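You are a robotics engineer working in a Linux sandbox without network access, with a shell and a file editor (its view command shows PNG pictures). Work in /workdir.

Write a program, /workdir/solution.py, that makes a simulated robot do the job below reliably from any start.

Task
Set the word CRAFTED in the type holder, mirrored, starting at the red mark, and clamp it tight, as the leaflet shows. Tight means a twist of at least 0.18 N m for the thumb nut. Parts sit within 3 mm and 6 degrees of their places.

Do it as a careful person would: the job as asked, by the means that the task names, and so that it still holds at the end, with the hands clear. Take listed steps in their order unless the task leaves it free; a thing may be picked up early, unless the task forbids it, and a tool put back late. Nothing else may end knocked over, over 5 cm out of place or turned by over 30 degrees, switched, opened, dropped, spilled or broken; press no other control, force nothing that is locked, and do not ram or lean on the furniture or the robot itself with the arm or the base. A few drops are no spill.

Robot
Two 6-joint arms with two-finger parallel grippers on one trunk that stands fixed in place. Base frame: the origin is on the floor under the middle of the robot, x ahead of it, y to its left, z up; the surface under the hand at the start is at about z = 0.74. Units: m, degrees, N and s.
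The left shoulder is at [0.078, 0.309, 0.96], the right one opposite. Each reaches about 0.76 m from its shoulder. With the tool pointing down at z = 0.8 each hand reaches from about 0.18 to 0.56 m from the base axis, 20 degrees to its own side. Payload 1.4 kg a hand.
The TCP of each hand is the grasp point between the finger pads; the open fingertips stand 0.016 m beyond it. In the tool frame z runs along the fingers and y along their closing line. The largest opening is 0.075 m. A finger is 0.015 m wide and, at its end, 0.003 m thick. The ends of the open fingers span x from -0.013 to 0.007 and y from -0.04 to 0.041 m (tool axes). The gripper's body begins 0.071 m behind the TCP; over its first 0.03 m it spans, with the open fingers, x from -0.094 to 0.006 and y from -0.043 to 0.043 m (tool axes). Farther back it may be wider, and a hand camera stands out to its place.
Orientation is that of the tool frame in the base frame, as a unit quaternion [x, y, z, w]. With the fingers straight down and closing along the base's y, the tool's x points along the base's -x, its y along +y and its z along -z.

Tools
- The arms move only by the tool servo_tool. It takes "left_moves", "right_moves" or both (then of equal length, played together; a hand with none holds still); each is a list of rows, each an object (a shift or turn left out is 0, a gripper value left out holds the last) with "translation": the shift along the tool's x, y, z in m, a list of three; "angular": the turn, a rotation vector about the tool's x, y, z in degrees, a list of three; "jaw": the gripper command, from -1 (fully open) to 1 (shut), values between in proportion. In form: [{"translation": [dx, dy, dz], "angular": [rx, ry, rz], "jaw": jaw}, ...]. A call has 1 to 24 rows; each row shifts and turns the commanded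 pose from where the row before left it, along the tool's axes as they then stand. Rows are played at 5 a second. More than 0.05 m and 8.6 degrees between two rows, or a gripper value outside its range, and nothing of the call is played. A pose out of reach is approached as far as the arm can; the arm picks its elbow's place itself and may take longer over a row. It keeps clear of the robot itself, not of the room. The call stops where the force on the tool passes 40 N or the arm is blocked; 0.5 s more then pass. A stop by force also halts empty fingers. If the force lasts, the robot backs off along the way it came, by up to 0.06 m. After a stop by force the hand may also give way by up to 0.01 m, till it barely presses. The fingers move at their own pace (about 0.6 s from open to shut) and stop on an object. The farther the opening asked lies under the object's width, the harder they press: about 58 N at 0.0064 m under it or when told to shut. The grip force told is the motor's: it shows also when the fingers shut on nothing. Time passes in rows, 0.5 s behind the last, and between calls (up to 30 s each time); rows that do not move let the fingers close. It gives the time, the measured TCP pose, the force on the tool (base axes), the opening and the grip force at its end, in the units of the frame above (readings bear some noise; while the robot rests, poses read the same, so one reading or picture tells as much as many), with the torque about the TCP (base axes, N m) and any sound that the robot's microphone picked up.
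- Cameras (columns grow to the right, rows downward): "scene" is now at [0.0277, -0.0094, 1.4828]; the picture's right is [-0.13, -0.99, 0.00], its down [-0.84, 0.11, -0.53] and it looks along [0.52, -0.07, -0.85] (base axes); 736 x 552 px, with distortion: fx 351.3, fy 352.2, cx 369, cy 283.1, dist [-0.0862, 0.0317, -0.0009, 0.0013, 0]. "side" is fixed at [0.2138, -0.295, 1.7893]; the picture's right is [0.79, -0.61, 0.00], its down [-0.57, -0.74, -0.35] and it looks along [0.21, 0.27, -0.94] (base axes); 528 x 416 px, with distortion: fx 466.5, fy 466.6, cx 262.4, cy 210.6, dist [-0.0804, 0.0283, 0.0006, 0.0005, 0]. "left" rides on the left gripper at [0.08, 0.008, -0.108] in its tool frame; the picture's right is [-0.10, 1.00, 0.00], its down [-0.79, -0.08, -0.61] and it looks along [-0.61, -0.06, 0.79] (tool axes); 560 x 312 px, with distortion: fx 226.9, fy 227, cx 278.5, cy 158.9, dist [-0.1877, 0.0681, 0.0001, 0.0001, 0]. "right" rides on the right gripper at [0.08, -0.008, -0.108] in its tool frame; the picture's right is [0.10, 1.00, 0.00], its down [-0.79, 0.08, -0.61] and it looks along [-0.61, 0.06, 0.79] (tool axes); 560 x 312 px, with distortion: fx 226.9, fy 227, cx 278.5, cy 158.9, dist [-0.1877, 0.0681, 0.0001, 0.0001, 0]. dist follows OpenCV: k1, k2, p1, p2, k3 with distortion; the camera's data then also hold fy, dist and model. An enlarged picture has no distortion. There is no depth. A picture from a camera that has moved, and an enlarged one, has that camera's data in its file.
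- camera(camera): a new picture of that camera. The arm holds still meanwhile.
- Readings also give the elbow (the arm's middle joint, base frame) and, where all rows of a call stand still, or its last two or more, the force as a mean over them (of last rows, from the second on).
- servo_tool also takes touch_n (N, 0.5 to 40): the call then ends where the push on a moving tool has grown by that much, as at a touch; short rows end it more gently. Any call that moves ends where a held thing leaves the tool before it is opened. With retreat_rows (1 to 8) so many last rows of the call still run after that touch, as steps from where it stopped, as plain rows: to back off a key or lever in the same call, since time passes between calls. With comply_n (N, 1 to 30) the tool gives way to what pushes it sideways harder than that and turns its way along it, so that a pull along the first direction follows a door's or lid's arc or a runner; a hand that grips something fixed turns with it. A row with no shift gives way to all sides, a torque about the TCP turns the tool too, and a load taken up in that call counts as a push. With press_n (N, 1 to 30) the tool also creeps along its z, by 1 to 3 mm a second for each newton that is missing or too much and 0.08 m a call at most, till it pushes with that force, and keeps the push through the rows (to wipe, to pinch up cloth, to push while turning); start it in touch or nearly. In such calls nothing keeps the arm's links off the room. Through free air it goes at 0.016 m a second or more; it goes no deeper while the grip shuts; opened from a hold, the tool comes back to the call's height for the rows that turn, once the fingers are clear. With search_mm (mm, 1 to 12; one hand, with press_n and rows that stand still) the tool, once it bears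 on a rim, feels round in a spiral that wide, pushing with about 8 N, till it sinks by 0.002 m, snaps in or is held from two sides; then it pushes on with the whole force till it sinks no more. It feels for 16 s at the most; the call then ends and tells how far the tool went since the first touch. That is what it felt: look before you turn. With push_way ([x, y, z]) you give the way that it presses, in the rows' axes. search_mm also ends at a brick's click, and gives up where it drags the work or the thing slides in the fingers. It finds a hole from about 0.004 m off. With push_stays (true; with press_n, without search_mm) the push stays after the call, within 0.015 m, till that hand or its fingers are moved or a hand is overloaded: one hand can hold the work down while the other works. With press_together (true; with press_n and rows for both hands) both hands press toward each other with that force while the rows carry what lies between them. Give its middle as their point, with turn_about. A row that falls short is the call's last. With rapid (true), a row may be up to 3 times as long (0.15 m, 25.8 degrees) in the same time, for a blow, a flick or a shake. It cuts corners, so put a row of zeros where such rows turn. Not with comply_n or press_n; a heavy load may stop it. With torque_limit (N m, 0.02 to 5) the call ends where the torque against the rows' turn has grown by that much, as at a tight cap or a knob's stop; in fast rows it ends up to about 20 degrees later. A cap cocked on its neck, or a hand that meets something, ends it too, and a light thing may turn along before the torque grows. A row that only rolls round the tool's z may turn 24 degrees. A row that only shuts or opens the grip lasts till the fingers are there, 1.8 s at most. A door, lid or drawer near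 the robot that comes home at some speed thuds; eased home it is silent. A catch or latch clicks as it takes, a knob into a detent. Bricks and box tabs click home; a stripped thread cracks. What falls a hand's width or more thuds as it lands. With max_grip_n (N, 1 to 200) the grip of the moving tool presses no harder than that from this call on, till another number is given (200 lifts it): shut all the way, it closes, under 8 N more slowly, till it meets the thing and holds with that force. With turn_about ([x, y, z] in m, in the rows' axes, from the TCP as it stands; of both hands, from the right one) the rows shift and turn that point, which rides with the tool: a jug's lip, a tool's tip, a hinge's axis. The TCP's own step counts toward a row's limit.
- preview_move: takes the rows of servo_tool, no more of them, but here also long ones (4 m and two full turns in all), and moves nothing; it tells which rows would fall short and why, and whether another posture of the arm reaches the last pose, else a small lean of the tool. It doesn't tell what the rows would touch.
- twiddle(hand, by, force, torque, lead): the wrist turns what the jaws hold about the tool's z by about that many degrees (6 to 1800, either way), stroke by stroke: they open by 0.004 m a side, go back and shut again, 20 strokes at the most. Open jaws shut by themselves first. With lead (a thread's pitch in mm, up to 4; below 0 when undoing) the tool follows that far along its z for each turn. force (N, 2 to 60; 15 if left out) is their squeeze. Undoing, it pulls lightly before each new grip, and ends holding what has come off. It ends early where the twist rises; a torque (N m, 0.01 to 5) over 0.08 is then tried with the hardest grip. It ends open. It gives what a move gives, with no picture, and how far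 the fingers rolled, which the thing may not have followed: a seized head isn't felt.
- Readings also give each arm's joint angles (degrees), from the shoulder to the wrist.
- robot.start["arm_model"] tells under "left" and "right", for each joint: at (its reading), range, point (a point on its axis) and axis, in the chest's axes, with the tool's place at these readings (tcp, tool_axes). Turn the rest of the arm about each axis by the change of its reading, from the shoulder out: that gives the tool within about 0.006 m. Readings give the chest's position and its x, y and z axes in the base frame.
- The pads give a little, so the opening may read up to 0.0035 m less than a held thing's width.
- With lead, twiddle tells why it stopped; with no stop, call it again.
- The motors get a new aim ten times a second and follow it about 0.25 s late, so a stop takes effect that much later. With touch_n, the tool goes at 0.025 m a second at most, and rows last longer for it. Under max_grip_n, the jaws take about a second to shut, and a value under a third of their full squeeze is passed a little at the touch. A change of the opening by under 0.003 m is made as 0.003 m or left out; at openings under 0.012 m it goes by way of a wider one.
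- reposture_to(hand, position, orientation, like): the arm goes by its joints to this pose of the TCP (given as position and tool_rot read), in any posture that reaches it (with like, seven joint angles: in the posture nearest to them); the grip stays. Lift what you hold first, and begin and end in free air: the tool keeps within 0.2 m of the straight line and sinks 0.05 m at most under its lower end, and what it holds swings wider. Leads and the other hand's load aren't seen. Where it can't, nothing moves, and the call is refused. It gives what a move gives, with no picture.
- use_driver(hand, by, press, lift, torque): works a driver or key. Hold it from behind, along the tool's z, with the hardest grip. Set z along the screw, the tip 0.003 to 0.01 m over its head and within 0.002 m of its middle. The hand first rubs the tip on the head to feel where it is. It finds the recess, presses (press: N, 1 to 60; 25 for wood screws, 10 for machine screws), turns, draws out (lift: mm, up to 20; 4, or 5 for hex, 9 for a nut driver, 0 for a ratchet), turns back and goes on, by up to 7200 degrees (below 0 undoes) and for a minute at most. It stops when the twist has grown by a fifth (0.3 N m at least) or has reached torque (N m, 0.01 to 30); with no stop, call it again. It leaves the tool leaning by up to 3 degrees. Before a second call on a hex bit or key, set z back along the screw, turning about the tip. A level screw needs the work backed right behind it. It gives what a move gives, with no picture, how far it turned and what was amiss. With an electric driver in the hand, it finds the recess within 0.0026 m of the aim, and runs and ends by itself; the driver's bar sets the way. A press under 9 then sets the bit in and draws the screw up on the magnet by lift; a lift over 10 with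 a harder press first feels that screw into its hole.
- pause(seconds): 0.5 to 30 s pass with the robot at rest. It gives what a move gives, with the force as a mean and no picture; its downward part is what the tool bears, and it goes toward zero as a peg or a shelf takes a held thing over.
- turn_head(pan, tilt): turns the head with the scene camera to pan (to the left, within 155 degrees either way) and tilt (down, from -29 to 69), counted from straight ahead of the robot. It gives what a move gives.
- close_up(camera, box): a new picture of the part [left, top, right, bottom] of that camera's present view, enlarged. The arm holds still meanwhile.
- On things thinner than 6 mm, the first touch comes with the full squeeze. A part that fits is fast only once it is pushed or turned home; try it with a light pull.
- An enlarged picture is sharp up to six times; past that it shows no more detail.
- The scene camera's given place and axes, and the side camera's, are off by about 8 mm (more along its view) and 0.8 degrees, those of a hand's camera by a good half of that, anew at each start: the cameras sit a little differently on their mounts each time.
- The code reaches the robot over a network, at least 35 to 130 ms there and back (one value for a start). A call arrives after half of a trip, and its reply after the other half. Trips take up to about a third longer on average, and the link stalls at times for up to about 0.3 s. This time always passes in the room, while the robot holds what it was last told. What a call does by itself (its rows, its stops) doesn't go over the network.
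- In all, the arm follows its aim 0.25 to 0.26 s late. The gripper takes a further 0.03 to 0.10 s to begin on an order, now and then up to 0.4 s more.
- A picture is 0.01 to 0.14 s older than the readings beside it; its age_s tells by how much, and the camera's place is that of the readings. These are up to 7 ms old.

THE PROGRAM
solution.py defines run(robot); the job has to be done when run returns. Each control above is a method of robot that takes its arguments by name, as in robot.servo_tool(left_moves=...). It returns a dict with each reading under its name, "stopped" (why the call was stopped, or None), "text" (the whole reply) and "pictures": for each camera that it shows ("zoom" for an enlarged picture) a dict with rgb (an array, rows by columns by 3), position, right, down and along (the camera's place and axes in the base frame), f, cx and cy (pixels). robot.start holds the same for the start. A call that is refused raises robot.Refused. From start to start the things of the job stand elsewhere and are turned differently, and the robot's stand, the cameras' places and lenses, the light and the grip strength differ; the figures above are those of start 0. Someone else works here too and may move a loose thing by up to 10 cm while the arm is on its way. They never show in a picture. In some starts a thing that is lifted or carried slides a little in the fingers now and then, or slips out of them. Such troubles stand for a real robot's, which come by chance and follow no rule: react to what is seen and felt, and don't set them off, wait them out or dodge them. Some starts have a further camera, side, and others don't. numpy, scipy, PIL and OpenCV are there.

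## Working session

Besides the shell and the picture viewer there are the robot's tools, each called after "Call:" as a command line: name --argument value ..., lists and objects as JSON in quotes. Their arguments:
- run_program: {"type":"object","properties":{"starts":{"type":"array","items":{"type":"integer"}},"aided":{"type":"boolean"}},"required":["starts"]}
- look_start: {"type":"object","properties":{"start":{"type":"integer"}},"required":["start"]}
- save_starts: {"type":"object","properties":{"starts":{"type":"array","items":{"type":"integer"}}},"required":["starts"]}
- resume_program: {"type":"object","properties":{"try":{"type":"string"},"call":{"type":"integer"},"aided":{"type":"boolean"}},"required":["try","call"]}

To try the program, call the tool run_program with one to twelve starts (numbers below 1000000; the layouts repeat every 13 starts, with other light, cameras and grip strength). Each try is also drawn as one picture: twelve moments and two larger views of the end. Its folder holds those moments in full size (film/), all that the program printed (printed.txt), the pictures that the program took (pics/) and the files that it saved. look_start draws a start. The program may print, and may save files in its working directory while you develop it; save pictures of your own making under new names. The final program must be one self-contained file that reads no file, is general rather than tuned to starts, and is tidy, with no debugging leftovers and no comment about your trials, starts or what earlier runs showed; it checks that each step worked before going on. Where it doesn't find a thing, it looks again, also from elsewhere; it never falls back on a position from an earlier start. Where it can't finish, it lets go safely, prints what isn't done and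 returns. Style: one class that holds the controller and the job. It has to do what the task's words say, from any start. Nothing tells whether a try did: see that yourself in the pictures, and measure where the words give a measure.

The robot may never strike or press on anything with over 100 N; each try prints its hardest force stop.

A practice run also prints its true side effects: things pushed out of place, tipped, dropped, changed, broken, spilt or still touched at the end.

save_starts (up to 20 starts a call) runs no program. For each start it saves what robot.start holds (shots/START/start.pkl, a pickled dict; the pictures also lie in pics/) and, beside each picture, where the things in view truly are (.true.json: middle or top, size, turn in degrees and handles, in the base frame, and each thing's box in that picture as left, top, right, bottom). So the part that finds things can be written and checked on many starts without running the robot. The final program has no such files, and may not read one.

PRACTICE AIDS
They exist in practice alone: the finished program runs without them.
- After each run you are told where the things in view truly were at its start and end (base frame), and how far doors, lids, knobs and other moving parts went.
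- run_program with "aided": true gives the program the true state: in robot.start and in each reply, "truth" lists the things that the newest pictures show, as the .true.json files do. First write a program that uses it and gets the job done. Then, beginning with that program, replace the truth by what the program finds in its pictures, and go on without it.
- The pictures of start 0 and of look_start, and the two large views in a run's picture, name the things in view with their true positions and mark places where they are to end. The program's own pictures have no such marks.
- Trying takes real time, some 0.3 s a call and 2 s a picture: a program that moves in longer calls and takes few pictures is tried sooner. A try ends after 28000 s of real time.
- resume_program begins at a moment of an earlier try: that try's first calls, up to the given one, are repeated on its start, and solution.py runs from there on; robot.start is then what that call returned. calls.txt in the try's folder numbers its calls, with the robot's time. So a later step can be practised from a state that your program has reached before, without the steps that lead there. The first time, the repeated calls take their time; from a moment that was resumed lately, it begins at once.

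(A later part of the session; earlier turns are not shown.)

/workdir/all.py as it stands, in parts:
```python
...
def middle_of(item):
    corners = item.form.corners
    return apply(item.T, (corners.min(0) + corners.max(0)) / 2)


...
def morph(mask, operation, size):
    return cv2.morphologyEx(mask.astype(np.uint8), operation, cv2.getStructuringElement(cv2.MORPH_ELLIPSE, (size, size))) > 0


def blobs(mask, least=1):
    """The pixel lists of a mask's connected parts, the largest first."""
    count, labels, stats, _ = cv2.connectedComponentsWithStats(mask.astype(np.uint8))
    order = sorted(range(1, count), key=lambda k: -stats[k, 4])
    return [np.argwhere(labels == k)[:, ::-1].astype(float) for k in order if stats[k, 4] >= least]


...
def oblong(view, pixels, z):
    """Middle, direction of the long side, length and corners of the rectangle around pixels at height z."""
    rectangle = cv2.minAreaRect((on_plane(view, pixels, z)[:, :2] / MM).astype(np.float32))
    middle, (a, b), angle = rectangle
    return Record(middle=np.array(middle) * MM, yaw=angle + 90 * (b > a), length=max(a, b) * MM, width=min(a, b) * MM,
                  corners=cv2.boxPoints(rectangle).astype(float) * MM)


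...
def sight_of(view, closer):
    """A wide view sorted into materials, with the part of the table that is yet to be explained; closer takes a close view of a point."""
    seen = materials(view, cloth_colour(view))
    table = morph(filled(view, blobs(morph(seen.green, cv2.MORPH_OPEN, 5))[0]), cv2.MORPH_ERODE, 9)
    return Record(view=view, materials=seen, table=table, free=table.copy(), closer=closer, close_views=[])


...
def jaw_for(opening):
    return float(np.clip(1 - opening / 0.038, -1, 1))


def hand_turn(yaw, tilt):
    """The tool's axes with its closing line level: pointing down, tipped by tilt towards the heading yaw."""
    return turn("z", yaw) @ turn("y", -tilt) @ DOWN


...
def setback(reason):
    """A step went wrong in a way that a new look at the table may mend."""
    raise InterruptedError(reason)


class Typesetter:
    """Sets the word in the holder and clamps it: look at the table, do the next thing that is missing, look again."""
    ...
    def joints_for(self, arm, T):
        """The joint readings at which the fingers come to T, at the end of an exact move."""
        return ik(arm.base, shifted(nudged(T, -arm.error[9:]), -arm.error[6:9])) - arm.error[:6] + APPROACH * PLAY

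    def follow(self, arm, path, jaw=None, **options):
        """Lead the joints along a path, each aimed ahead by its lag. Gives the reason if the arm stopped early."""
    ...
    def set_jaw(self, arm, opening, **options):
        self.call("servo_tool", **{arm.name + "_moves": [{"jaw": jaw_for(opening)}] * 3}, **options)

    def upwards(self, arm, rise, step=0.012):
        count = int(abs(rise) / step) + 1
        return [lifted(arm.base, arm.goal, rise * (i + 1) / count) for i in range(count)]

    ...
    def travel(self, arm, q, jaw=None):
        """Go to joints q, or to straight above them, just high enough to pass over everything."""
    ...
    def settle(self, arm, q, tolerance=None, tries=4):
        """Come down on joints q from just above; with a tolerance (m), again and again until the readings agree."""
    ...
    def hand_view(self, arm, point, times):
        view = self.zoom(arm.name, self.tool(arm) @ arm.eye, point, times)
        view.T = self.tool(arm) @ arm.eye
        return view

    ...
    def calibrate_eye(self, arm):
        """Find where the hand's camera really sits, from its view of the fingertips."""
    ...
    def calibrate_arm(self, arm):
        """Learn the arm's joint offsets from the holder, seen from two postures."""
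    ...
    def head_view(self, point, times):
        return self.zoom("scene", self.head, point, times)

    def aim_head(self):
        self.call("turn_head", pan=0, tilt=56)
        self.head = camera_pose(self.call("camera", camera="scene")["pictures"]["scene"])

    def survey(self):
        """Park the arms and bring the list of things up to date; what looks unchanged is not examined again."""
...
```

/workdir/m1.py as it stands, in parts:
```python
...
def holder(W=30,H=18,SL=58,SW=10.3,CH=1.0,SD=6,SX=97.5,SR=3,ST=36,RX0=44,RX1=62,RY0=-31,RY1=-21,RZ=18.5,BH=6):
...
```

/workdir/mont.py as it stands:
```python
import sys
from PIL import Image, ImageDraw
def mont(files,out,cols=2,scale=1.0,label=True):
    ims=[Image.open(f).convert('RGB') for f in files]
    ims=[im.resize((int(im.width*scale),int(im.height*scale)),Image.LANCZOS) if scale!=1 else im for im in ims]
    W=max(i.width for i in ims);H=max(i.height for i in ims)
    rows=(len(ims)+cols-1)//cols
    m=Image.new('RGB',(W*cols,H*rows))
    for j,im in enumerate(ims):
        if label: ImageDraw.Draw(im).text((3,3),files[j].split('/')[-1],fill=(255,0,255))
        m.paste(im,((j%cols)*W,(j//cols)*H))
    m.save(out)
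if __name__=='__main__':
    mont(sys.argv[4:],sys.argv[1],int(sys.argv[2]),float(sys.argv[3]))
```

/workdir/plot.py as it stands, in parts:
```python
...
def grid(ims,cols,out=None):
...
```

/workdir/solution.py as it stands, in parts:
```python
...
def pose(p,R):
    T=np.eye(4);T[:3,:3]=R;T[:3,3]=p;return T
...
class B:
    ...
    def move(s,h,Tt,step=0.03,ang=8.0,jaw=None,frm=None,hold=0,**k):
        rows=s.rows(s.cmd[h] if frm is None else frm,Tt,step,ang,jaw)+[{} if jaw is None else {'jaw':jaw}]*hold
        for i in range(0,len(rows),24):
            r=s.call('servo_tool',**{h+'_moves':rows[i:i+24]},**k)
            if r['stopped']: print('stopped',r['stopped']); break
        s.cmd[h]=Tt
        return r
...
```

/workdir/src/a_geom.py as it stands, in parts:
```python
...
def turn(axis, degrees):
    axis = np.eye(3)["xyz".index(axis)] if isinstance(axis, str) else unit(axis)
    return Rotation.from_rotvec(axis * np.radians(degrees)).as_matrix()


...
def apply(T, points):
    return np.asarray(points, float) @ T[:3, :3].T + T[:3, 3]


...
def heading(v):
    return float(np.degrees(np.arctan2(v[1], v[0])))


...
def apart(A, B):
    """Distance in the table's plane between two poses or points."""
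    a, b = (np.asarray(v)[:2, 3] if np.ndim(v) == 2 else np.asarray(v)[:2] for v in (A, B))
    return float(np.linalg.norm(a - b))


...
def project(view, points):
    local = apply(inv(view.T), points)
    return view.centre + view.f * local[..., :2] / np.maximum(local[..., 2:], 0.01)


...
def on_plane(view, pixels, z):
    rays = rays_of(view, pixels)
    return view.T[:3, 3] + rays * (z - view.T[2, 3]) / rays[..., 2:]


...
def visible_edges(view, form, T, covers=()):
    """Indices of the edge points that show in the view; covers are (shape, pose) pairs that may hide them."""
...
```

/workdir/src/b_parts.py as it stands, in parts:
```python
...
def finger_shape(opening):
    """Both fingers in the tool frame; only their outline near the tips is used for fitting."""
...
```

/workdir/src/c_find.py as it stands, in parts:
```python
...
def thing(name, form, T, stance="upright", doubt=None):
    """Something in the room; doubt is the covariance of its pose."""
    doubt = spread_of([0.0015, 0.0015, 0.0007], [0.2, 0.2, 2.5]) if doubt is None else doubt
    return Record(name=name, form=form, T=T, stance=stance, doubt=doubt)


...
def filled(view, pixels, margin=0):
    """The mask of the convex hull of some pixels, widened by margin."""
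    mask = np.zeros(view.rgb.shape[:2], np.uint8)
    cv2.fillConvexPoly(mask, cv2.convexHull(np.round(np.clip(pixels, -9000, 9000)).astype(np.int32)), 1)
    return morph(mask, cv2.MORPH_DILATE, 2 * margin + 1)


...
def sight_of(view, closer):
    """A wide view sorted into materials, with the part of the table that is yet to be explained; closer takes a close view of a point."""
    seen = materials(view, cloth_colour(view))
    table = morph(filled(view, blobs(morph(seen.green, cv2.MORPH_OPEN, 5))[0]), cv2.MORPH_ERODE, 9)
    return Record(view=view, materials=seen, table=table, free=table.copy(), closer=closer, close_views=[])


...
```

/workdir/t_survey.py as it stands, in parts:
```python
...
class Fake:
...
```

```bash
cd /workdir && cat > t1.py <<'EOF'
from t_survey import *
ims=[]
for st in (3,5,6,7):
    r=Fake(st);J=Typesetter(r);J.aim_head()
    view=J.head_view(OVERVIEW,1.3); sight=sight_of(view,None); seen=sight.materials
    dark = morph((seen.red | ~seen.green & ~seen.wood & ~seen.brass & (seen.light < -0.12)) & sight.table, cv2.MORPH_OPEN, 3)
    im=view.rgb[:,:,::-1].astype(np.uint8).copy(); ims.append(im[130:400].copy()); im[dark]=(255,0,255); im[~sight.table]//=2
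    print([(round(b.length,3),round(b.width,3)) for b in [oblong(sight.view, pixels, TABLE + 0.016) for pixels in blobs(dark, 500)]])
    ims.append(im[130:400])
grid(ims,2,'pics/m.png')
EOF
python3 t1.py
```

```text
[(0.684, 0.03), (0.23, 0.075)]
[(1.012, 0.038), (0.234, 0.076), (0.226, 0.037), (0.131, 0.042)]
[(0.808, 0.036), (0.235, 0.078), (0.226, 0.037), (0.133, 0.04)]
[(1.013, 0.032), (0.237, 0.075), (0.226, 0.036), (0.131, 0.043)]
```

View /workdir/pics/m.png

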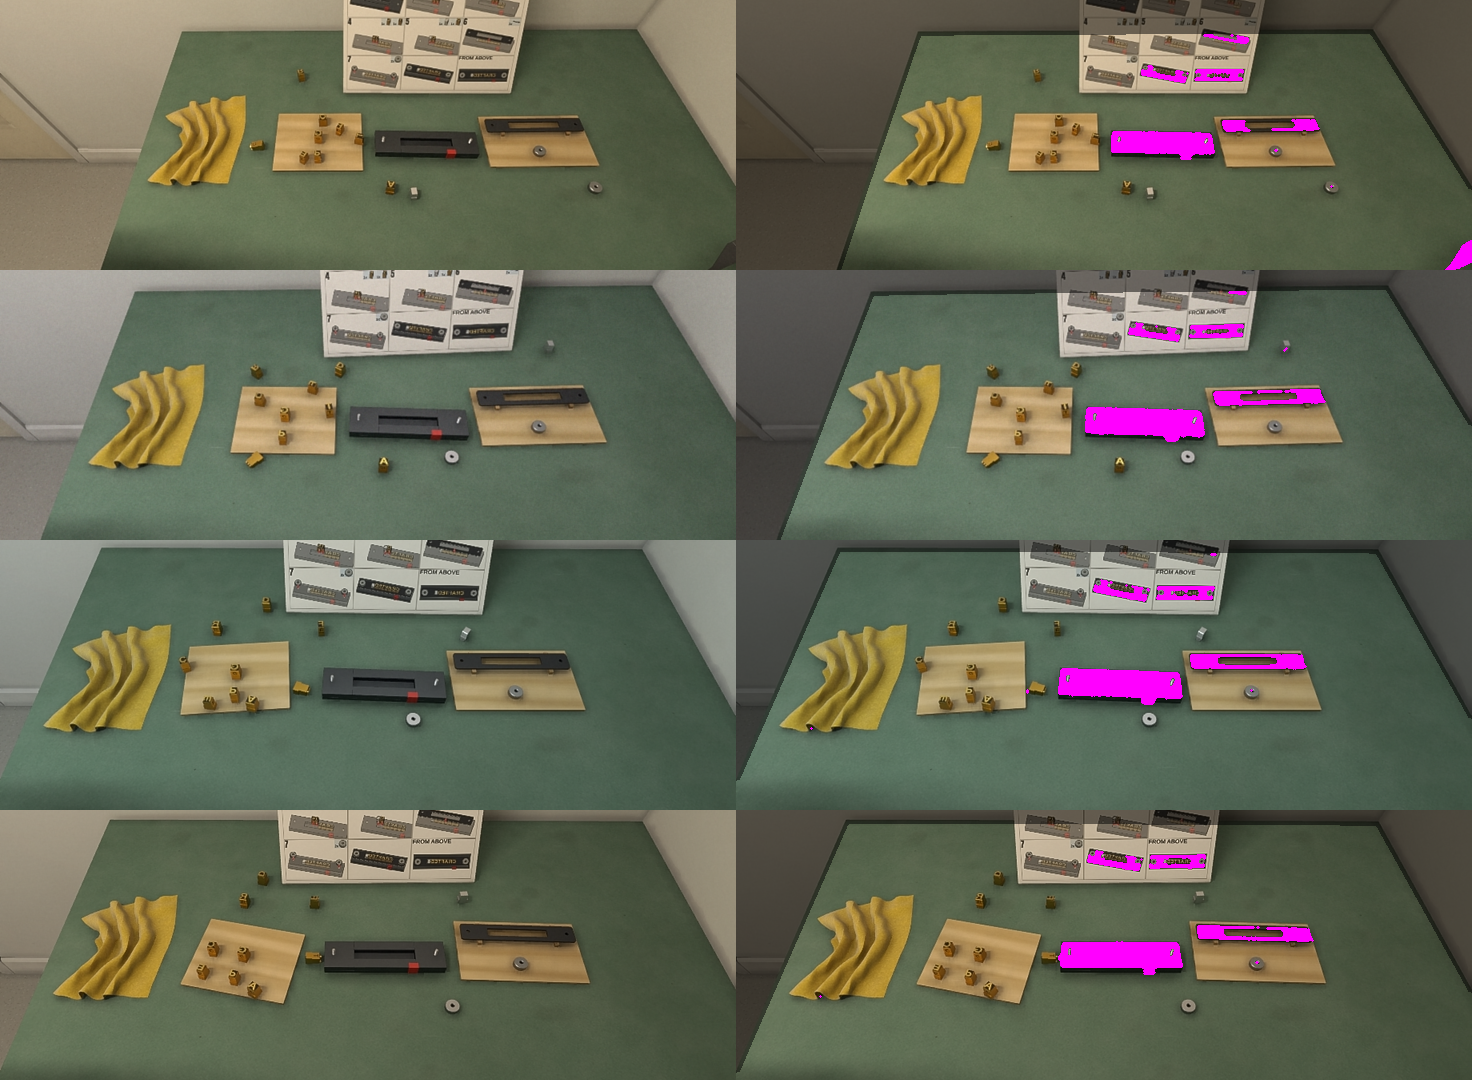

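```bash
cd /workdir && python3 - <<'EOF'
import re
p='src/f_survey.py';s=open(p).read()
s=s.replace("dark = morph((seen.red | ~seen.green & ~seen.wood & ~seen.brass & (seen.light < -0.12)) & sight.table, cv2.MORPH_OPEN, 3)","dark = morph((seen.red | ~seen.green & ~seen.brass & (seen.light < -0.12)) & sight.table, cv2.MORPH_OPEN, 3)")
open(p,'w').write(s)
p='src/c_find.py';s=open(p).read()
s=s.replace("""    table = morph(filled(view, blobs(morph(seen.green, cv2.MORPH_OPEN, 5))[0]), cv2.MORPH_ERODE, 9)
""","""    table = morph(filled(view, blobs(morph(seen.green, cv2.MORPH_OPEN, 5))[0]), cv2.MORPH_ERODE, 9)
    table &= on_plane(view, np.indices(table.shape)[::-1].transpose(1, 2, 0), TABLE)[..., 0] > 0.25
""")
open(p,'w').write(s)
EOF
python3 t_survey.py 0 3 5 6 7 8 9 10 11 12
```

```text
0 6 2.0 [  9. -10.] ['l', 'd', 'b', 'b'] holder(-1,0,-1,y-0) plate(-1,-0,-1,y0) G(-2,1,-0,y1) C(-2,1,-0,y-0) D(-2,1,-0,y-0) T(-2,1,-0,y1) P(-2,1,-0,y0) E(-1,1,-0,y-0) F(-2,1,-0,y-0) A(-1,0,-0,y-1) R(-2,1,-0,y-1) nut(-2,0,0,s0.67) nut(-2,0,1,s0.70) spacer(-2,1,1,y1,s0.75)
3 8 3.3 [-7. 13.] ['l', 'd', 'b', 'b'] holder(-1,0,-1,y-0) plate(-1,-1,-0,y-0) brass!c(-4,-1,1,front,t98,93/2.0,s0.81) G!p(50,-0,-0,y177) E(-3,-0,-0,y0) F(-3,-0,-0,y1) T(-2,0,-0,y1) D(-3,-0,-0,y0) P(-3,-0,-0,y0) A(-2,0,-0,y-1) R(-4,-1,-0,y-0) unknown!nut(-155,-193,10) nut(-1,-0,1,s0.70) spacer(-1,0,0,y-1,s0.72) nut(-1,0,1,s0.73)
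5 7 2.7 [7. 8.] ['l', 'd', 'b', 'b'] holder(-1,0,-1,y1) plate(0,1,-0,y0) brass!e(-6,-1,1,side,t90,134/-5.0,s0.68) G(-5,1,-0,y1) C(-6,1,-0,y1) F(-5,1,-0,y0) D(-4,1,-0,y1) P(-5,1,-0,y1) A(-3,0,-0,y1) R(-7,1,-0,y-0) T(-4,1,-0,y-0) nut(-2,1,0,s0.60) nut(-0,0,1,s0.69) spacer(2,0,1,y1,s0.74)
6 6 2.6 [-4.  1.] ['l', 'd', 'b', 'b'] holder(-1,0,-1,y-0) plate(-2,0,-2,y0) brass!t(-2,1,0,side,t90,-108/-155.0,s0.75) G(-2,1,-0,y-0) A(-2,0,-0,y0) E(-2,1,-0,y0) R(-3,2,-0,y0) P(-2,1,-0,y-0) C(-2,1,-0,y-0) D(-2,2,-0,y0) F(-2,1,-0,y-0) nut(-3,1,0,s0.59) nut(-3,1,1,s0.69) spacer(-3,1,1,y0,s0.79)
7 7 2.7 [-5.  5.] ['l', 'd', 'b', 'b'] holder(-1,0,-1,y-0) plate(-3,-0,-1,y0) G(-1,1,-0,y-0) brass!t(-1,0,1,front,t98,-85/-174.0,s0.67) A(-1,1,-0,y-1) E(-0,0,-0,y-0) C(-1,0,-0,y-0) P(-1,1,-0,y-0) R(-1,-0,-0,y-0) D(-2,-1,-0,y0) F(-2,-0,-0,y0) nut(-3,1,0,s0.64) nut(-4,1,1,s0.71) spacer(-3,-0,1,y1,s0.74)
8 6 2.4 [ 6. 13.] ['l', 'd', 'b', 'b'] holder(-1,0,-1,y-0) plate(-3,-0,-1,y-0) G(-1,-1,-0,y-1) brass!r(-1,-1,-1,side,t90,6/-173.0,s0.75) D(-1,-1,-0,y-1) P(-0,0,-0,y-1) T(-1,-0,-0,y-1) E(0,1,-0,y-0) C(-0,-1,-0,y-0) F(-2,-1,-0,y-0) A(-1,1,-0,y-1) nut(-3,2,0,s0.62) nut(-4,0,1,s0.72) spacer(-2,1,1,y-0,s0.70)
9 7 3.1 [14.  4.] ['l', 'd', 'b', 'b'] holder(-1,0,-1,y-0) plate(-3,-0,-2,y-1) G(1,1,-0,y-1) brass!a(2,4,-2,side,t98,12/103.0,s0.52) R(1,0,-0,y-0) C(1,1,-0,y-0) D(0,0,-0,y-1) P(1,1,-0,y-1) T(-0,0,-0,y-1) E(1,3,-0,y-1) F(-2,-1,-0,y-0) spacer!nut(-6,1,1,y-21,side,t0,-73/-145.0,s0.42) spacer(-4,0,1,y-1,s0.72) nut(-4,1,1,s0.74)
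10 6 2.3 [ 9. -4.] ['l', 'd', 'b', 'b'] holder(-1,-0,-1,y1) plate(3,1,0,y1) G(-8,2,-0,y1) T(-6,2,-0,y1) A(-7,-1,-0,y1) P(-8,1,-0,y1) brass!r(-21,2,6,head,t98,114/-80.0,s0.64) C(-11,2,-0,y0) F(-3,3,-0,y1) E(-10,0,-0,y1) D(-8,5,-0,y2) nut(-1,-2,0,s0.58) nut(3,-0,1,s0.69) spacer(-0,4,1,y1,s0.75)
11 8 3.1 [  0. -12.] ['l', 'd', 'b', 'b'] holder(-1,-0,-1,y-0) plate(-1,0,-4,y0) brass!c(-1,3,0,side,t90,62/80.0,s0.78) G(-2,1,-0,y0) E(-2,1,-0,y0) A(-2,1,-0,y0) P(-2,0,-0,y0) R(-1,2,-0,y1) T(-2,1,-0,y1) D(-1,2,-0,y0) F(-3,0,-0,y-1) nut(-3,0,0,s0.58) nut(-3,2,0,s0.68) spacer(-2,1,1,y3,s0.77)
12 8 3.2 [-10.   1.] ['l', 'd', 'b', 'b'] holder(-1,0,-1,y-0) plate(-3,-1,-1,y-0) E(1,1,-0,y-0) C(-0,1,-0,y-0) G!p(52,3,-0,y176) P(-1,1,-0,y-1) A(-1,1,-0,y-0) T(-1,1,-0,y-1) R(0,-1,-0,y-0) D(-0,-1,-0,y-0) F(-1,-0,-0,y-1) spacer!nut(-6,-1,-3,y-55,side,t15,-89/155.0,s0.39) nut(-4,0,1,s0.71) spacer(-2,2,1,y0,s0.69)
```

View /workdir/pics/m.png

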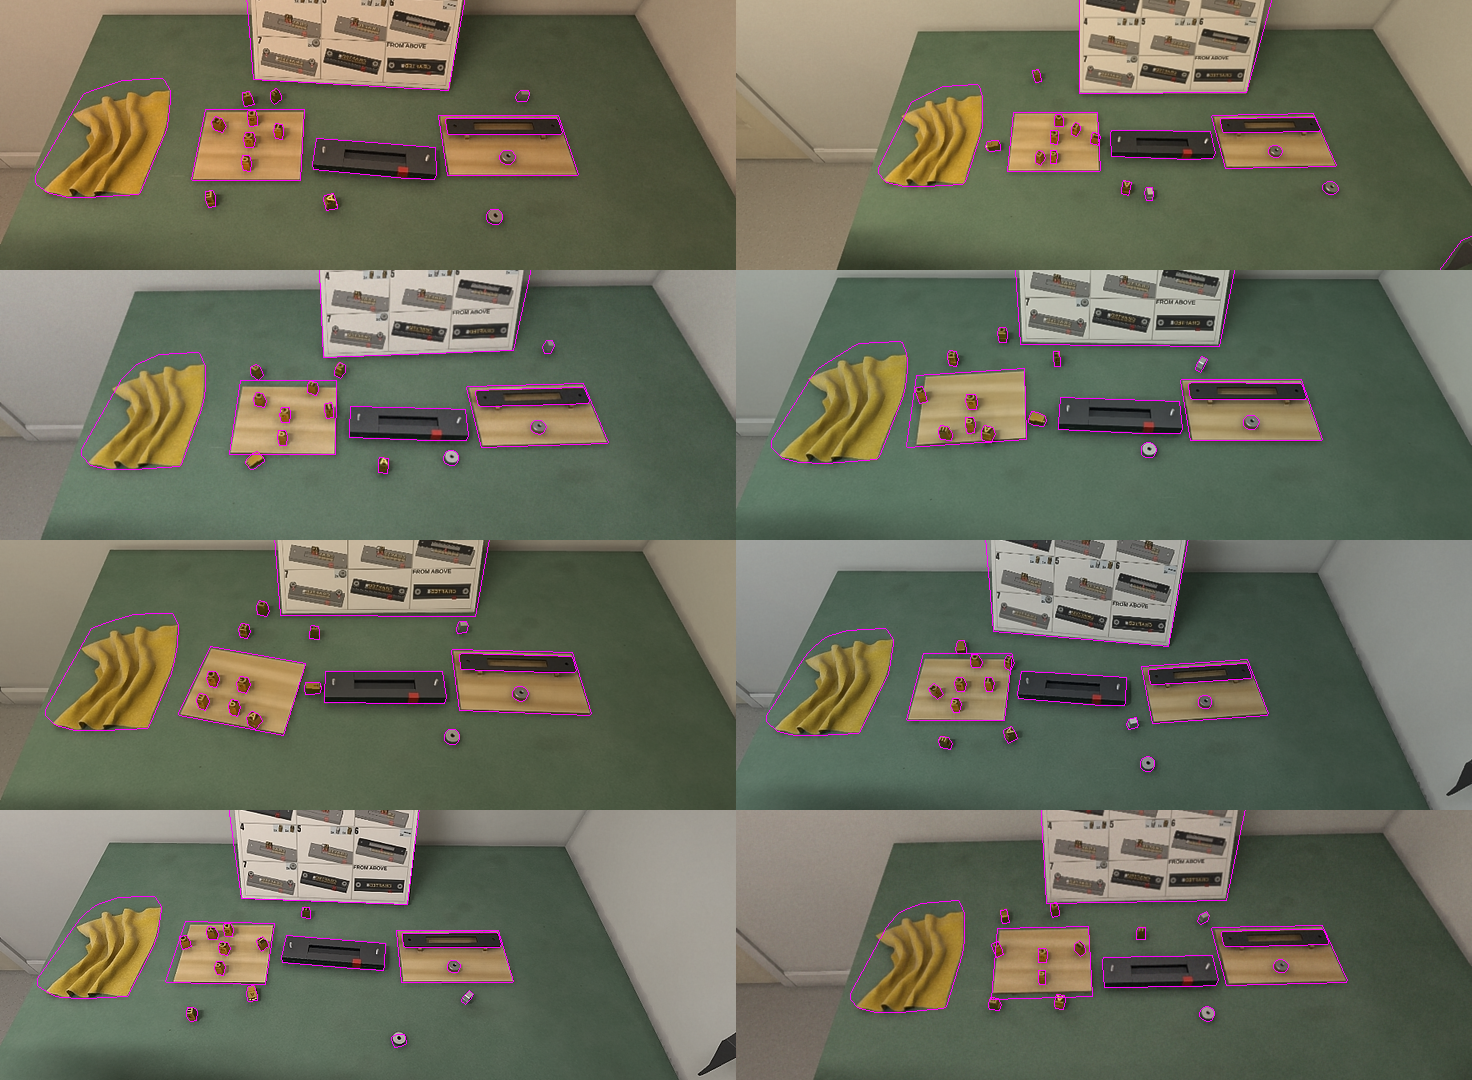

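```bash
cd /workdir && cat > src/g_hands.py <<'EOF'

    # ------------------------------------------------------------ taking and putting

    def take(self, arm, item, grip, width, spare=0.007):
        """Pick a thing up; grip is the tool's pose in the thing's frame, width what the jaws should find."""
        self.travel(arm, self.joints_for(arm, item.T @ grip), jaw=jaw_for(width + 2 * spare))
        if not self.look(arm, item, 0.02, 2.2):
            setback(f"the {item.name} isn't where it was")
        for _ in range(3):
            self.settle(arm, self.joints_for(arm, item.T @ grip))
            if not self.look(arm, item, 0.005, 3.5):
                setback(f"the {item.name} isn't between the fingers")
            miss = gap(item.T @ grip, self.tool(arm))
            self.note("take miss", miss)
            if np.linalg.norm(miss[:3]) < 0.0017:
                break
        self.set_jaw(arm, 0)
        self.note("width", arm.opening, width)
        if not width - 0.0045 < arm.opening < width + 0.0015:
            setback(f"the grip on the {item.name} is wrong")
        arm.held, arm.hold = item, inv(self.tool(arm)) @ item.T
        arm.hold[1, 3] -= apply(arm.hold, item.form.corners.mean(0))[1]
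        self.move(arm, self.upwards(arm, 0.045))
        if not self.look_at_held(arm):
            setback(f"the {item.name} isn't in the fingers")
EOF
cat > src/z_dev.py <<'EOF'


import pickle, time
np.set_printoptions(precision=2, suppress=True, linewidth=200)


def overlay(view, parts, covers=()):
    im = view.rgb[:, :, ::-1].astype(np.uint8).copy()
    for k, (form, T) in enumerate(parts):
        idx = visible_edges(view, form, T, covers)
        for p in project(view, apply(T, form.points[idx]))[::2]:
            cv2.circle(im, (int(p[0] * 16), int(p[1] * 16)), 8, [(255, 0, 255), (0, 255, 255), (255, 255, 0)][k % 3], -1, cv2.LINE_AA, 4)
    return im


class Dev(Typesetter):
    count = 0
    calls = 0
    truth = []

    def note(self, *a):
        out = []
        for v in a:
            if isinstance(v, np.ndarray) and v.shape == (6,):
                v = np.r_[v[:3] * 1e3, np.degrees(v[3:])].round(1)
            out.append(round(v, 4) if isinstance(v, float) else v)
        print(f"[{self.calls} t{self.reply['t']:.0f}]", *out)

    def call(self, control, **k):
        self.calls += 1
        r = super().call(control, **k)
        if r.get("truth"):
            self.truth = r["truth"]
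        if r.get("stopped"):
            self.note("STOP", control, r["stopped"])
        if "sound" in r.get("text", "") or "heard" in r.get("text", ""):
            self.note("SOUND", [l for l in r["text"].split("\n") if "sound" in l or "heard" in l])
        return r

    def snap(self, tag, view, parts, covers=()):
        self.count += 1
        cv2.imwrite(f"v{self.calls:04d}_{tag}.jpg", overlay(view, parts, covers), [cv2.IMWRITE_JPEG_QUALITY, 90])

    def true_of(self, item):
        m = middle_of(item)
        c = [t for t in self.truth if "board" not in t["name"] and "centre" in t]
        return min(c, key=lambda t: np.linalg.norm(m - t["centre"])) if c else None

    def look(self, arm, item, reach, times, point=None, view=None):
        view = view or self.hand_view(arm, middle_of(item) if point is None else point, times)
        before, tool = item.T, self.tool(arm)
        r = super().look(arm, item, reach, times, point, view)
        view.T = self.tool(arm) @ arm.eye
        self.note("look", arm.name[0], item.name, "ok" if r else "FAIL", "item", gap(before, item.T), "tool", gap(tool, self.tool(arm)))
        self.snap("look_" + item.name, view, [(item.form, item.T), (finger_shape(round(arm.opening / MM, 1)), self.tool(arm))])
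        return r

    def look_at_held(self, arm, times=4.0, view=None):
        tool, item = self.tool(arm), arm.held
        view = view or self.hand_view(arm, apply(tool @ arm.hold, item.form.corners.mean(0)), times)
        before = arm.hold
        r = super().look_at_held(arm, times, view)
        self.note("held", item.name, "ok" if r else "FAIL", gap(before, arm.hold))
        self.snap("held_" + item.name, view, [(item.form, tool @ arm.hold), (finger_shape(round(arm.opening / MM, 1)), tool)])
        return r

    def dump(self, name="state.pkl"):
        pickle.dump({k: v for k, v in self.__dict__.items() if k not in ("robot", "reply", "truth")}, open(name, "wb"))
EOF
cat > exp.py <<'EOF'


def run(robot):
    J = Dev(robot)
    J.aim_head(); J.survey()
    J.note([i.name for i in J.loose])
    arm = J.arms[1]
    e0 = arm.eye
    J.calibrate_eye(arm); J.note("eye", gap(e0, arm.eye))
    J.calibrate_arm(arm); J.note("err", arm.error[:6].round(2).tolist(), (arm.error[6:9]*1e3).round(1).tolist())
    nut = min([i for i in J.loose if i.name == "nut"], key=lambda i: i.T[0, 3])
    yaw = 60
    T = pose(nut.T[:3, 3] + [0, 0, 0.0185], hand_turn(yaw, 0))
    J.take(arm, nut, inv(nut.T) @ T, 0.026)
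    stud = J.holder.T @ pose([STUD_AT * MM, 0, (STUD_TOP + 6) * MM])
    def target():
        p = apply(J.holder.T, [STUD_AT * MM, 0, (STUD_TOP + 4) * MM])
        N = J.tool(arm) @ arm.hold
        R = hand_turn(yaw, 0) @ arm.hold[:3, :3]
        return pose(p, turn("z", heading(R[:, 0]))) @ inv(arm.hold)
    J.travel(arm, J.joints_for(arm, target()))
    J.look(arm, J.holder, 0.01, 2.0, point=stud[:3, 3])
    for k in range(3):
        J.settle(arm, J.joints_for(arm, target()))
        J.look(arm, J.holder, 0.004, 2.5, point=stud[:3, 3])
        J.note("miss", gap(target(), J.tool(arm)), arm.read.round(1).tolist(), arm.lag.round(2).tolist())
    J.dump()
EOF
cat > mk.sh <<'EOF'
#!/bin/sh
cat src/[a-y]_*.py src/z_dev.py ${1:-exp.py} > solution.py
python3 -m py_compile solution.py
EOF
chmod +x mk.sh; ./mk.sh
```

```text
(no output)
```

Call:
run_program --starts '[0]' --aided true

```text
start 0: the program crashed; ended at 22 s after 21 calls; force stops 0; side effects: none; picture: runs/008_start0/film.png
truly, at the start (base frame, m): type holder middle [0.501, -0.076, 0.758], turned -95.0 degrees; brass letter c middle [0.577, 0.231, 0.761], turned -21.0 degrees; brass letter r middle [0.648, 0.182, 0.755], turned -161.0 degrees; brass letter a middle [0.408, 0.007, 0.755], turned 15.0 degrees; brass letter f middle [0.655, 0.124, 0.755], turned 46.0 degrees; brass letter t middle [0.56, 0.11, 0.761], turned 84.0 degrees; brass letter e middle [0.415, 0.222, 0.755], turned -82.0 degrees; brass letter d middle [0.593, 0.165, 0.761], turned -85.0 degrees; blank spacer middle [0.657, -0.394, 0.752], turned -180.0 degrees; clamp plate middle [0.575, -0.335, 0.756], turned -90.0 degrees; thumb nut middle [0.505, -0.33, 0.751], turned 90.0 degrees; thumb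 nut middle [0.384, -0.284, 0.745], turned -113.0 degrees; clamp plate board middle [0.54, -0.335, 0.747], turned -90.0 degrees; yellow duster middle [0.541, 0.434, 0.75], its own corners [[0.682, 0.357, 0.741], [0.617, 0.542, 0.741], [0.438, 0.536, 0.743], [0.431, 0.359, 0.741]], 58% lying open; brass letter p middle [0.487, 0.165, 0.761], turned 88.0 degrees; brass letter g middle [0.54, 0.165, 0.761], turned -95.0 degrees
truly, at the end (base frame, m): type holder middle [0.501, -0.076, 0.758], turned -95.0 degrees; brass letter c middle [0.577, 0.231, 0.761], turned -21.0 degrees; brass letter r middle [0.648, 0.182, 0.755], turned -161.0 degrees; brass letter a middle [0.408, 0.007, 0.755], turned 15.0 degrees; brass letter f middle [0.655, 0.124, 0.755], turned 46.0 degrees; brass letter t middle [0.56, 0.11, 0.761], turned 84.0 degrees; brass letter e middle [0.415, 0.222, 0.755], turned -82.0 degrees; brass letter d middle [0.593, 0.165, 0.761], turned -85.0 degrees; blank spacer middle [0.657, -0.394, 0.752], turned -180.0 degrees; clamp plate middle [0.575, -0.335, 0.756], turned -90.0 degrees; thumb nut middle [0.505, -0.33, 0.751], turned 90.0 degrees; thumb nut middle [0.384, -0.284, 0.745], turned -113.0 degrees; clamp plate board middle [0.54, -0.335, 0.747], turned -90.0 degrees; brass letter p middle [0.487, 0.165, 0.761], turned 88.0 degrees; brass letter g middle [0.54, 0.165, 0.761], turned -95.0 degrees; letter board middle [0.54, 0.165, 0.743], turned -90.0 degrees
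[12 t7] ['G', 'C', 'D', 'P', 'T', 'E', 'R', 'A', 'F', 'unknown', 'nut', 'nut', 'spacer']
[19 t18] eye [ 2.8  5.1  0.7  0.1 -0.3 -0. ]
Traceback (most recent call last):
  File "solution.py", line 1243, in run
    J.calibrate_arm(arm); J.note("err", arm.error[:6].round(2).tolist(), (arm.error[6:9]*1e3).round(1).tolist())
    ~~~~~~~~~~~~~~~^^^^^
  File "solution.py", line 957, in calibrate_arm
    seen += bool(self.look(arm, self.holder, 0.02 if seen else 0.05, 1.4))
                 ~~~~~~~~~^^^^^^^^^^^^^^^^^^^^^^^^^^^^^^^^^^^^^^^^^^^^^^^
  File "solution.py", line 1217, in look
    r = super().look(arm, item, reach, times, point, view)
  File "solution.py", line 917, in look
    found = locate(view, item.form, item.T, 4 * spread, self.covers(arm, item), reach)
                                                        ~~~~~~~~~~~^^^^^^^^^^^
  File "solution.py", line 879, in covers
    parts = [(other.form, other.T) for other in self.obstacles(item) if other not in self.fixtures and apart(other.T, item.T) < 0.2]
                                                                        ^^^^^^^^^^^^^^^^^^^^^^^^^^
ValueError: The truth value of an array with more than one element is ambiguous. Use a.any() or a.all()
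```

```bash
cd /workdir && sed -i 's/return Record(name=name, form=form, T=T, stance=stance, doubt=doubt)/return Record(identity=object(), name=name, form=form, T=T, stance=stance, doubt=doubt)/' src/c_find.py && ./mk.sh
```

```text
(no output)
```

Call:
run_program --starts '[0]' --aided true

```text
start 0: the program ran to its end; ended at 47 s after 39 calls; force stops 0; side effects: type nut1 is still touched; picture: runs/009_start0/film.png
truly, at the start (base frame, m): type holder middle [0.501, -0.076, 0.758], turned -95.0 degrees; brass letter c middle [0.577, 0.231, 0.761], turned -21.0 degrees; brass letter r middle [0.648, 0.182, 0.755], turned -161.0 degrees; brass letter a middle [0.408, 0.007, 0.755], turned 15.0 degrees; brass letter f middle [0.655, 0.124, 0.755], turned 46.0 degrees; brass letter t middle [0.56, 0.11, 0.761], turned 84.0 degrees; brass letter e middle [0.415, 0.222, 0.755], turned -82.0 degrees; brass letter d middle [0.593, 0.165, 0.761], turned -85.0 degrees; blank spacer middle [0.657, -0.394, 0.752], turned -180.0 degrees; clamp plate middle [0.575, -0.335, 0.756], turned -90.0 degrees; thumb nut middle [0.505, -0.33, 0.751], turned 90.0 degrees; thumb nut middle [0.384, -0.284, 0.745], turned -113.0 degrees; clamp plate board middle [0.54, -0.335, 0.747], turned -90.0 degrees; yellow duster middle [0.541, 0.434, 0.75], its own corners [[0.682, 0.357, 0.741], [0.617, 0.542, 0.741], [0.438, 0.536, 0.743], [0.431, 0.359, 0.741]], 58% lying open; brass letter p middle [0.487, 0.165, 0.761], turned 88.0 degrees; brass letter g middle [0.54, 0.165, 0.761], turned -95.0 degrees
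truly, at the end (base frame, m): type holder middle [0.501, -0.076, 0.758], turned -95.0 degrees; brass letter c middle [0.577, 0.231, 0.761], turned -21.0 degrees; brass letter r middle [0.648, 0.182, 0.755], turned -161.0 degrees; brass letter a middle [0.408, 0.007, 0.755], turned 15.0 degrees; brass letter f middle [0.655, 0.124, 0.755], turned 46.0 degrees; brass letter t middle [0.56, 0.11, 0.761], turned 84.0 degrees; brass letter e middle [0.415, 0.222, 0.755], turned -82.0 degrees; brass letter d middle [0.593, 0.165, 0.761], turned -85.0 degrees; blank spacer middle [0.657, -0.394, 0.752], turned -180.0 degrees; clamp plate middle [0.575, -0.335, 0.756], turned -90.0 degrees; thumb nut middle [0.505, -0.33, 0.751], turned 90.0 degrees; thumb nut middle [0.493, -0.173, 0.784], turned -113.0 degrees; clamp plate board middle [0.54, -0.335, 0.747], turned -90.0 degrees; type holder leaflet middle [0.793, -0.041, 0.873], turned -94.0 degrees; brass letter p middle [0.487, 0.165, 0.761], turned 88.0 degrees; brass letter g middle [0.54, 0.165, 0.761], turned -95.0 degrees
[13 t7] ['G', 'C', 'P', 'D', 'T', 'E', 'F', 'R', 'A', 'unknown', 'nut', 'nut', 'spacer']
[20 t18] eye [ 2.8  5.1  0.7  0.1 -0.3 -0. ]
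[22 t21] look r holder ok item [ 0.  -0.1 -0.   0.  -0.   0.2] tool [-10.8   7.2  -2.3  -0.8   1.8  -0.3]
[24 t23] look r holder ok item [-0.2  0.1 -0.   0.  -0.  -0. ] tool [ 1.3 -0.7  0.1 -0.1  0.3  0. ]
[24 t23] err [0.74, 0.43, 0.23, 1.32, -0.07, 1.02] [-0.3, 4.8, 2.5]
[26 t26] look r nut ok item [ 0.4 -0.3 -0.1  0.1  0.1  1.5] tool [-3.1  1.3  2.8 -1.1 -0.8 -0.4]
[28 t29] look r nut ok item [-0.3  0.2  0.1 -0.   0.  -0.2] tool [ 1.3 -0.9 -1.9  0.5 -0.1  0. ]
[28 t29] take miss [-0.2 -0.7 -1.2  0.8  0.1 -0.1]
[29 t31] width 0.0245 0.026
[31 t33] held nut ok [ 0.3 -0.  -1.7  0.2  2.9  0. ]
[33 t35] look r holder ok item [-0.3  0.1  0.  -0.  -0.  -0.2] tool [ 1.7 -0.8 -1.9  0.9  0.6  0.1]
[35 t39] look r holder ok item [ 1.  -0.2 -0.1  0.   0.  -0.2] tool [-1.4  0.6  0.7  0.  -0.2  0.3]
[35 t39] miss [-2.7 -1.  -2.3  0.4  0.2 -0.2] [19.3, 51.6, 72.7, 51.2, 2.7, -40.7] [0.36, 1.55, 0.31, 1.16, 0.91, 0.68]
[37 t43] look r holder ok item [-0.2  0.2  0.   0.  -0.   0.1] tool [ 0.3 -0.4  0.  -0.   0.  -0.1]
[37 t43] miss [-1.7 -1.8 -1.9  0.1  0.5 -0.4] [19.2, 52.0, 71.8, 52.0, 2.5, -40.5] [0.41, 1.54, 0.04, 1.09, 0.95, 0.57]
[39 t47] look r holder ok item [-0.6 -0.5 -0.1  0.1 -0.2  0. ] tool [-0.2  0.3  0.2 -0.2  1.  -0. ]
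[39 t47] miss [ 1.1 -0.2  0.5  0.1  0.9 -0.4] [19.3, 51.8, 71.7, 51.8, 2.7, -40.9] [0.45, 1.6, -0.04, 0.98, 0.92, 0.65]
```

```bash
cd /workdir; ls runs/009_start0; python3 mont.py pics/m.png 3 1.0 runs/009_start0/v*.jpg; cat runs/009_start0/calls.txt | cut -c1-150 | tail -22
```

```text
calls.txt
film
film.png
pics
printed.txt
solution.py
state.pkl
v0022_look_holder.jpg
v0024_look_holder.jpg
v0026_look_nut.jpg
v0028_look_nut.jpg
v0031_held_nut.jpg
v0033_look_holder.jpg
v0035_look_holder.jpg
v0037_look_holder.jpg
v0039_look_holder.jpg
18 16.7 s close_up
19 18.1 s servo_tool
20 18.2 s close_up
21 21.3 s servo_tool
22 21.4 s close_up
23 23.2 s servo_tool
24 23.2 s close_up
25 25.5 s servo_tool
26 25.6 s close_up
27 29.4 s servo_tool
28 29.5 s close_up
29 31.3 s servo_tool
30 32.6 s servo_tool
31 32.7 s close_up
32 35.1 s servo_tool
33 35.2 s close_up
34 38.9 s servo_tool
35 38.9 s close_up
36 43.1 s servo_tool
37 43.2 s close_up
38 47.4 s servo_tool
39 47.4 s close_up
```

View /workdir/pics/m.png

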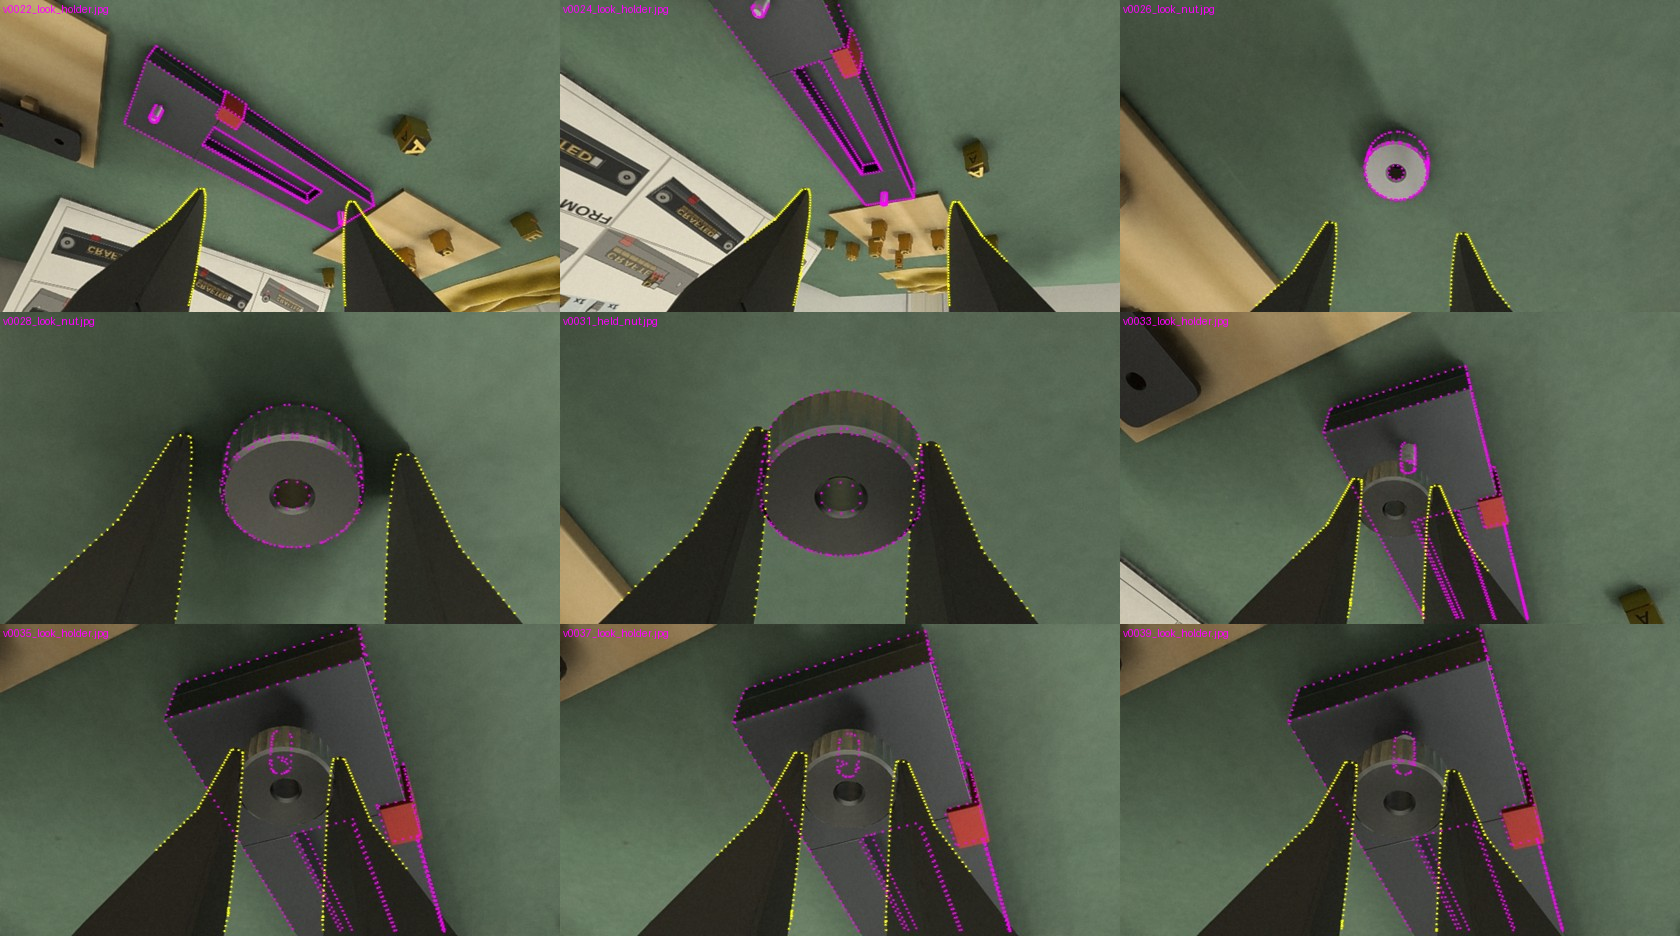

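```bash
cd /workdir && cat >> src/z_dev.py <<'EOF'

    @classmethod
    def load(cls, robot, path, calls=0):
        J = cls.__new__(cls)
        J.__dict__.update(pickle.load(open("/workdir/runs/" + path, "rb")))
        J.robot, J.reply = robot, robot.start
        if "t" not in J.reply:
            J.call("pause", seconds=0.5)
        return J

    def tell(self, tag, arm):
        r = self.reply
        lines = [l for l in r["text"].split("\n") if not l.startswith(("left_", "right_", "chest", "head", "t:", "truth"))]
        self.note(tag, (self.tool(arm)[:3, 3] * 1e3).round(1), r[arm.name + "_ft_force"], r[arm.name + "_torque"], arm.opening, arm.read.round(1).tolist(), " | ".join(lines)[:420])

    def peek(self, names, tag="peek", point=None):
        v = self.head_view(self.holder.T[:3, 3] if point is None else point, 5.5)
        self.snap(tag, v, [])
        self.note([(t["name"], t["centre"], t.get("yaw"), t.get("tilt")) for t in self.truth if any(n in t["name"] for n in names) and apart(t["centre"], self.holder.T) < 0.15])
EOF
cat > exp.py <<'EOF'


def run(robot):
    J = Dev.load(robot, "009_start0/state.pkl")
    arm = J.arms[1]
    J.tell("start", arm)
    for k in range(4):
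        J.follow(arm, J.upwards(arm, -0.003, 0.002)); J.tell("down", arm)
    J.peek(["nut", "holder"])
    J.call("servo_tool", right_moves=[{}] * 5, press_n=5, search_mm=4); J.tell("search", arm)
    J.peek(["nut", "holder"])
    for k in range(3):
        J.call("twiddle", hand="right", by=720, force=15, lead=1.0, torque=0.2); J.tell("twiddle", arm)
        J.snap("tw", J.hand_view(arm, J.tool(arm)[:3, 3], 2.5), [])
        J.peek(["nut", "holder"])
EOF
./mk.sh
```

```text
(no output)
```

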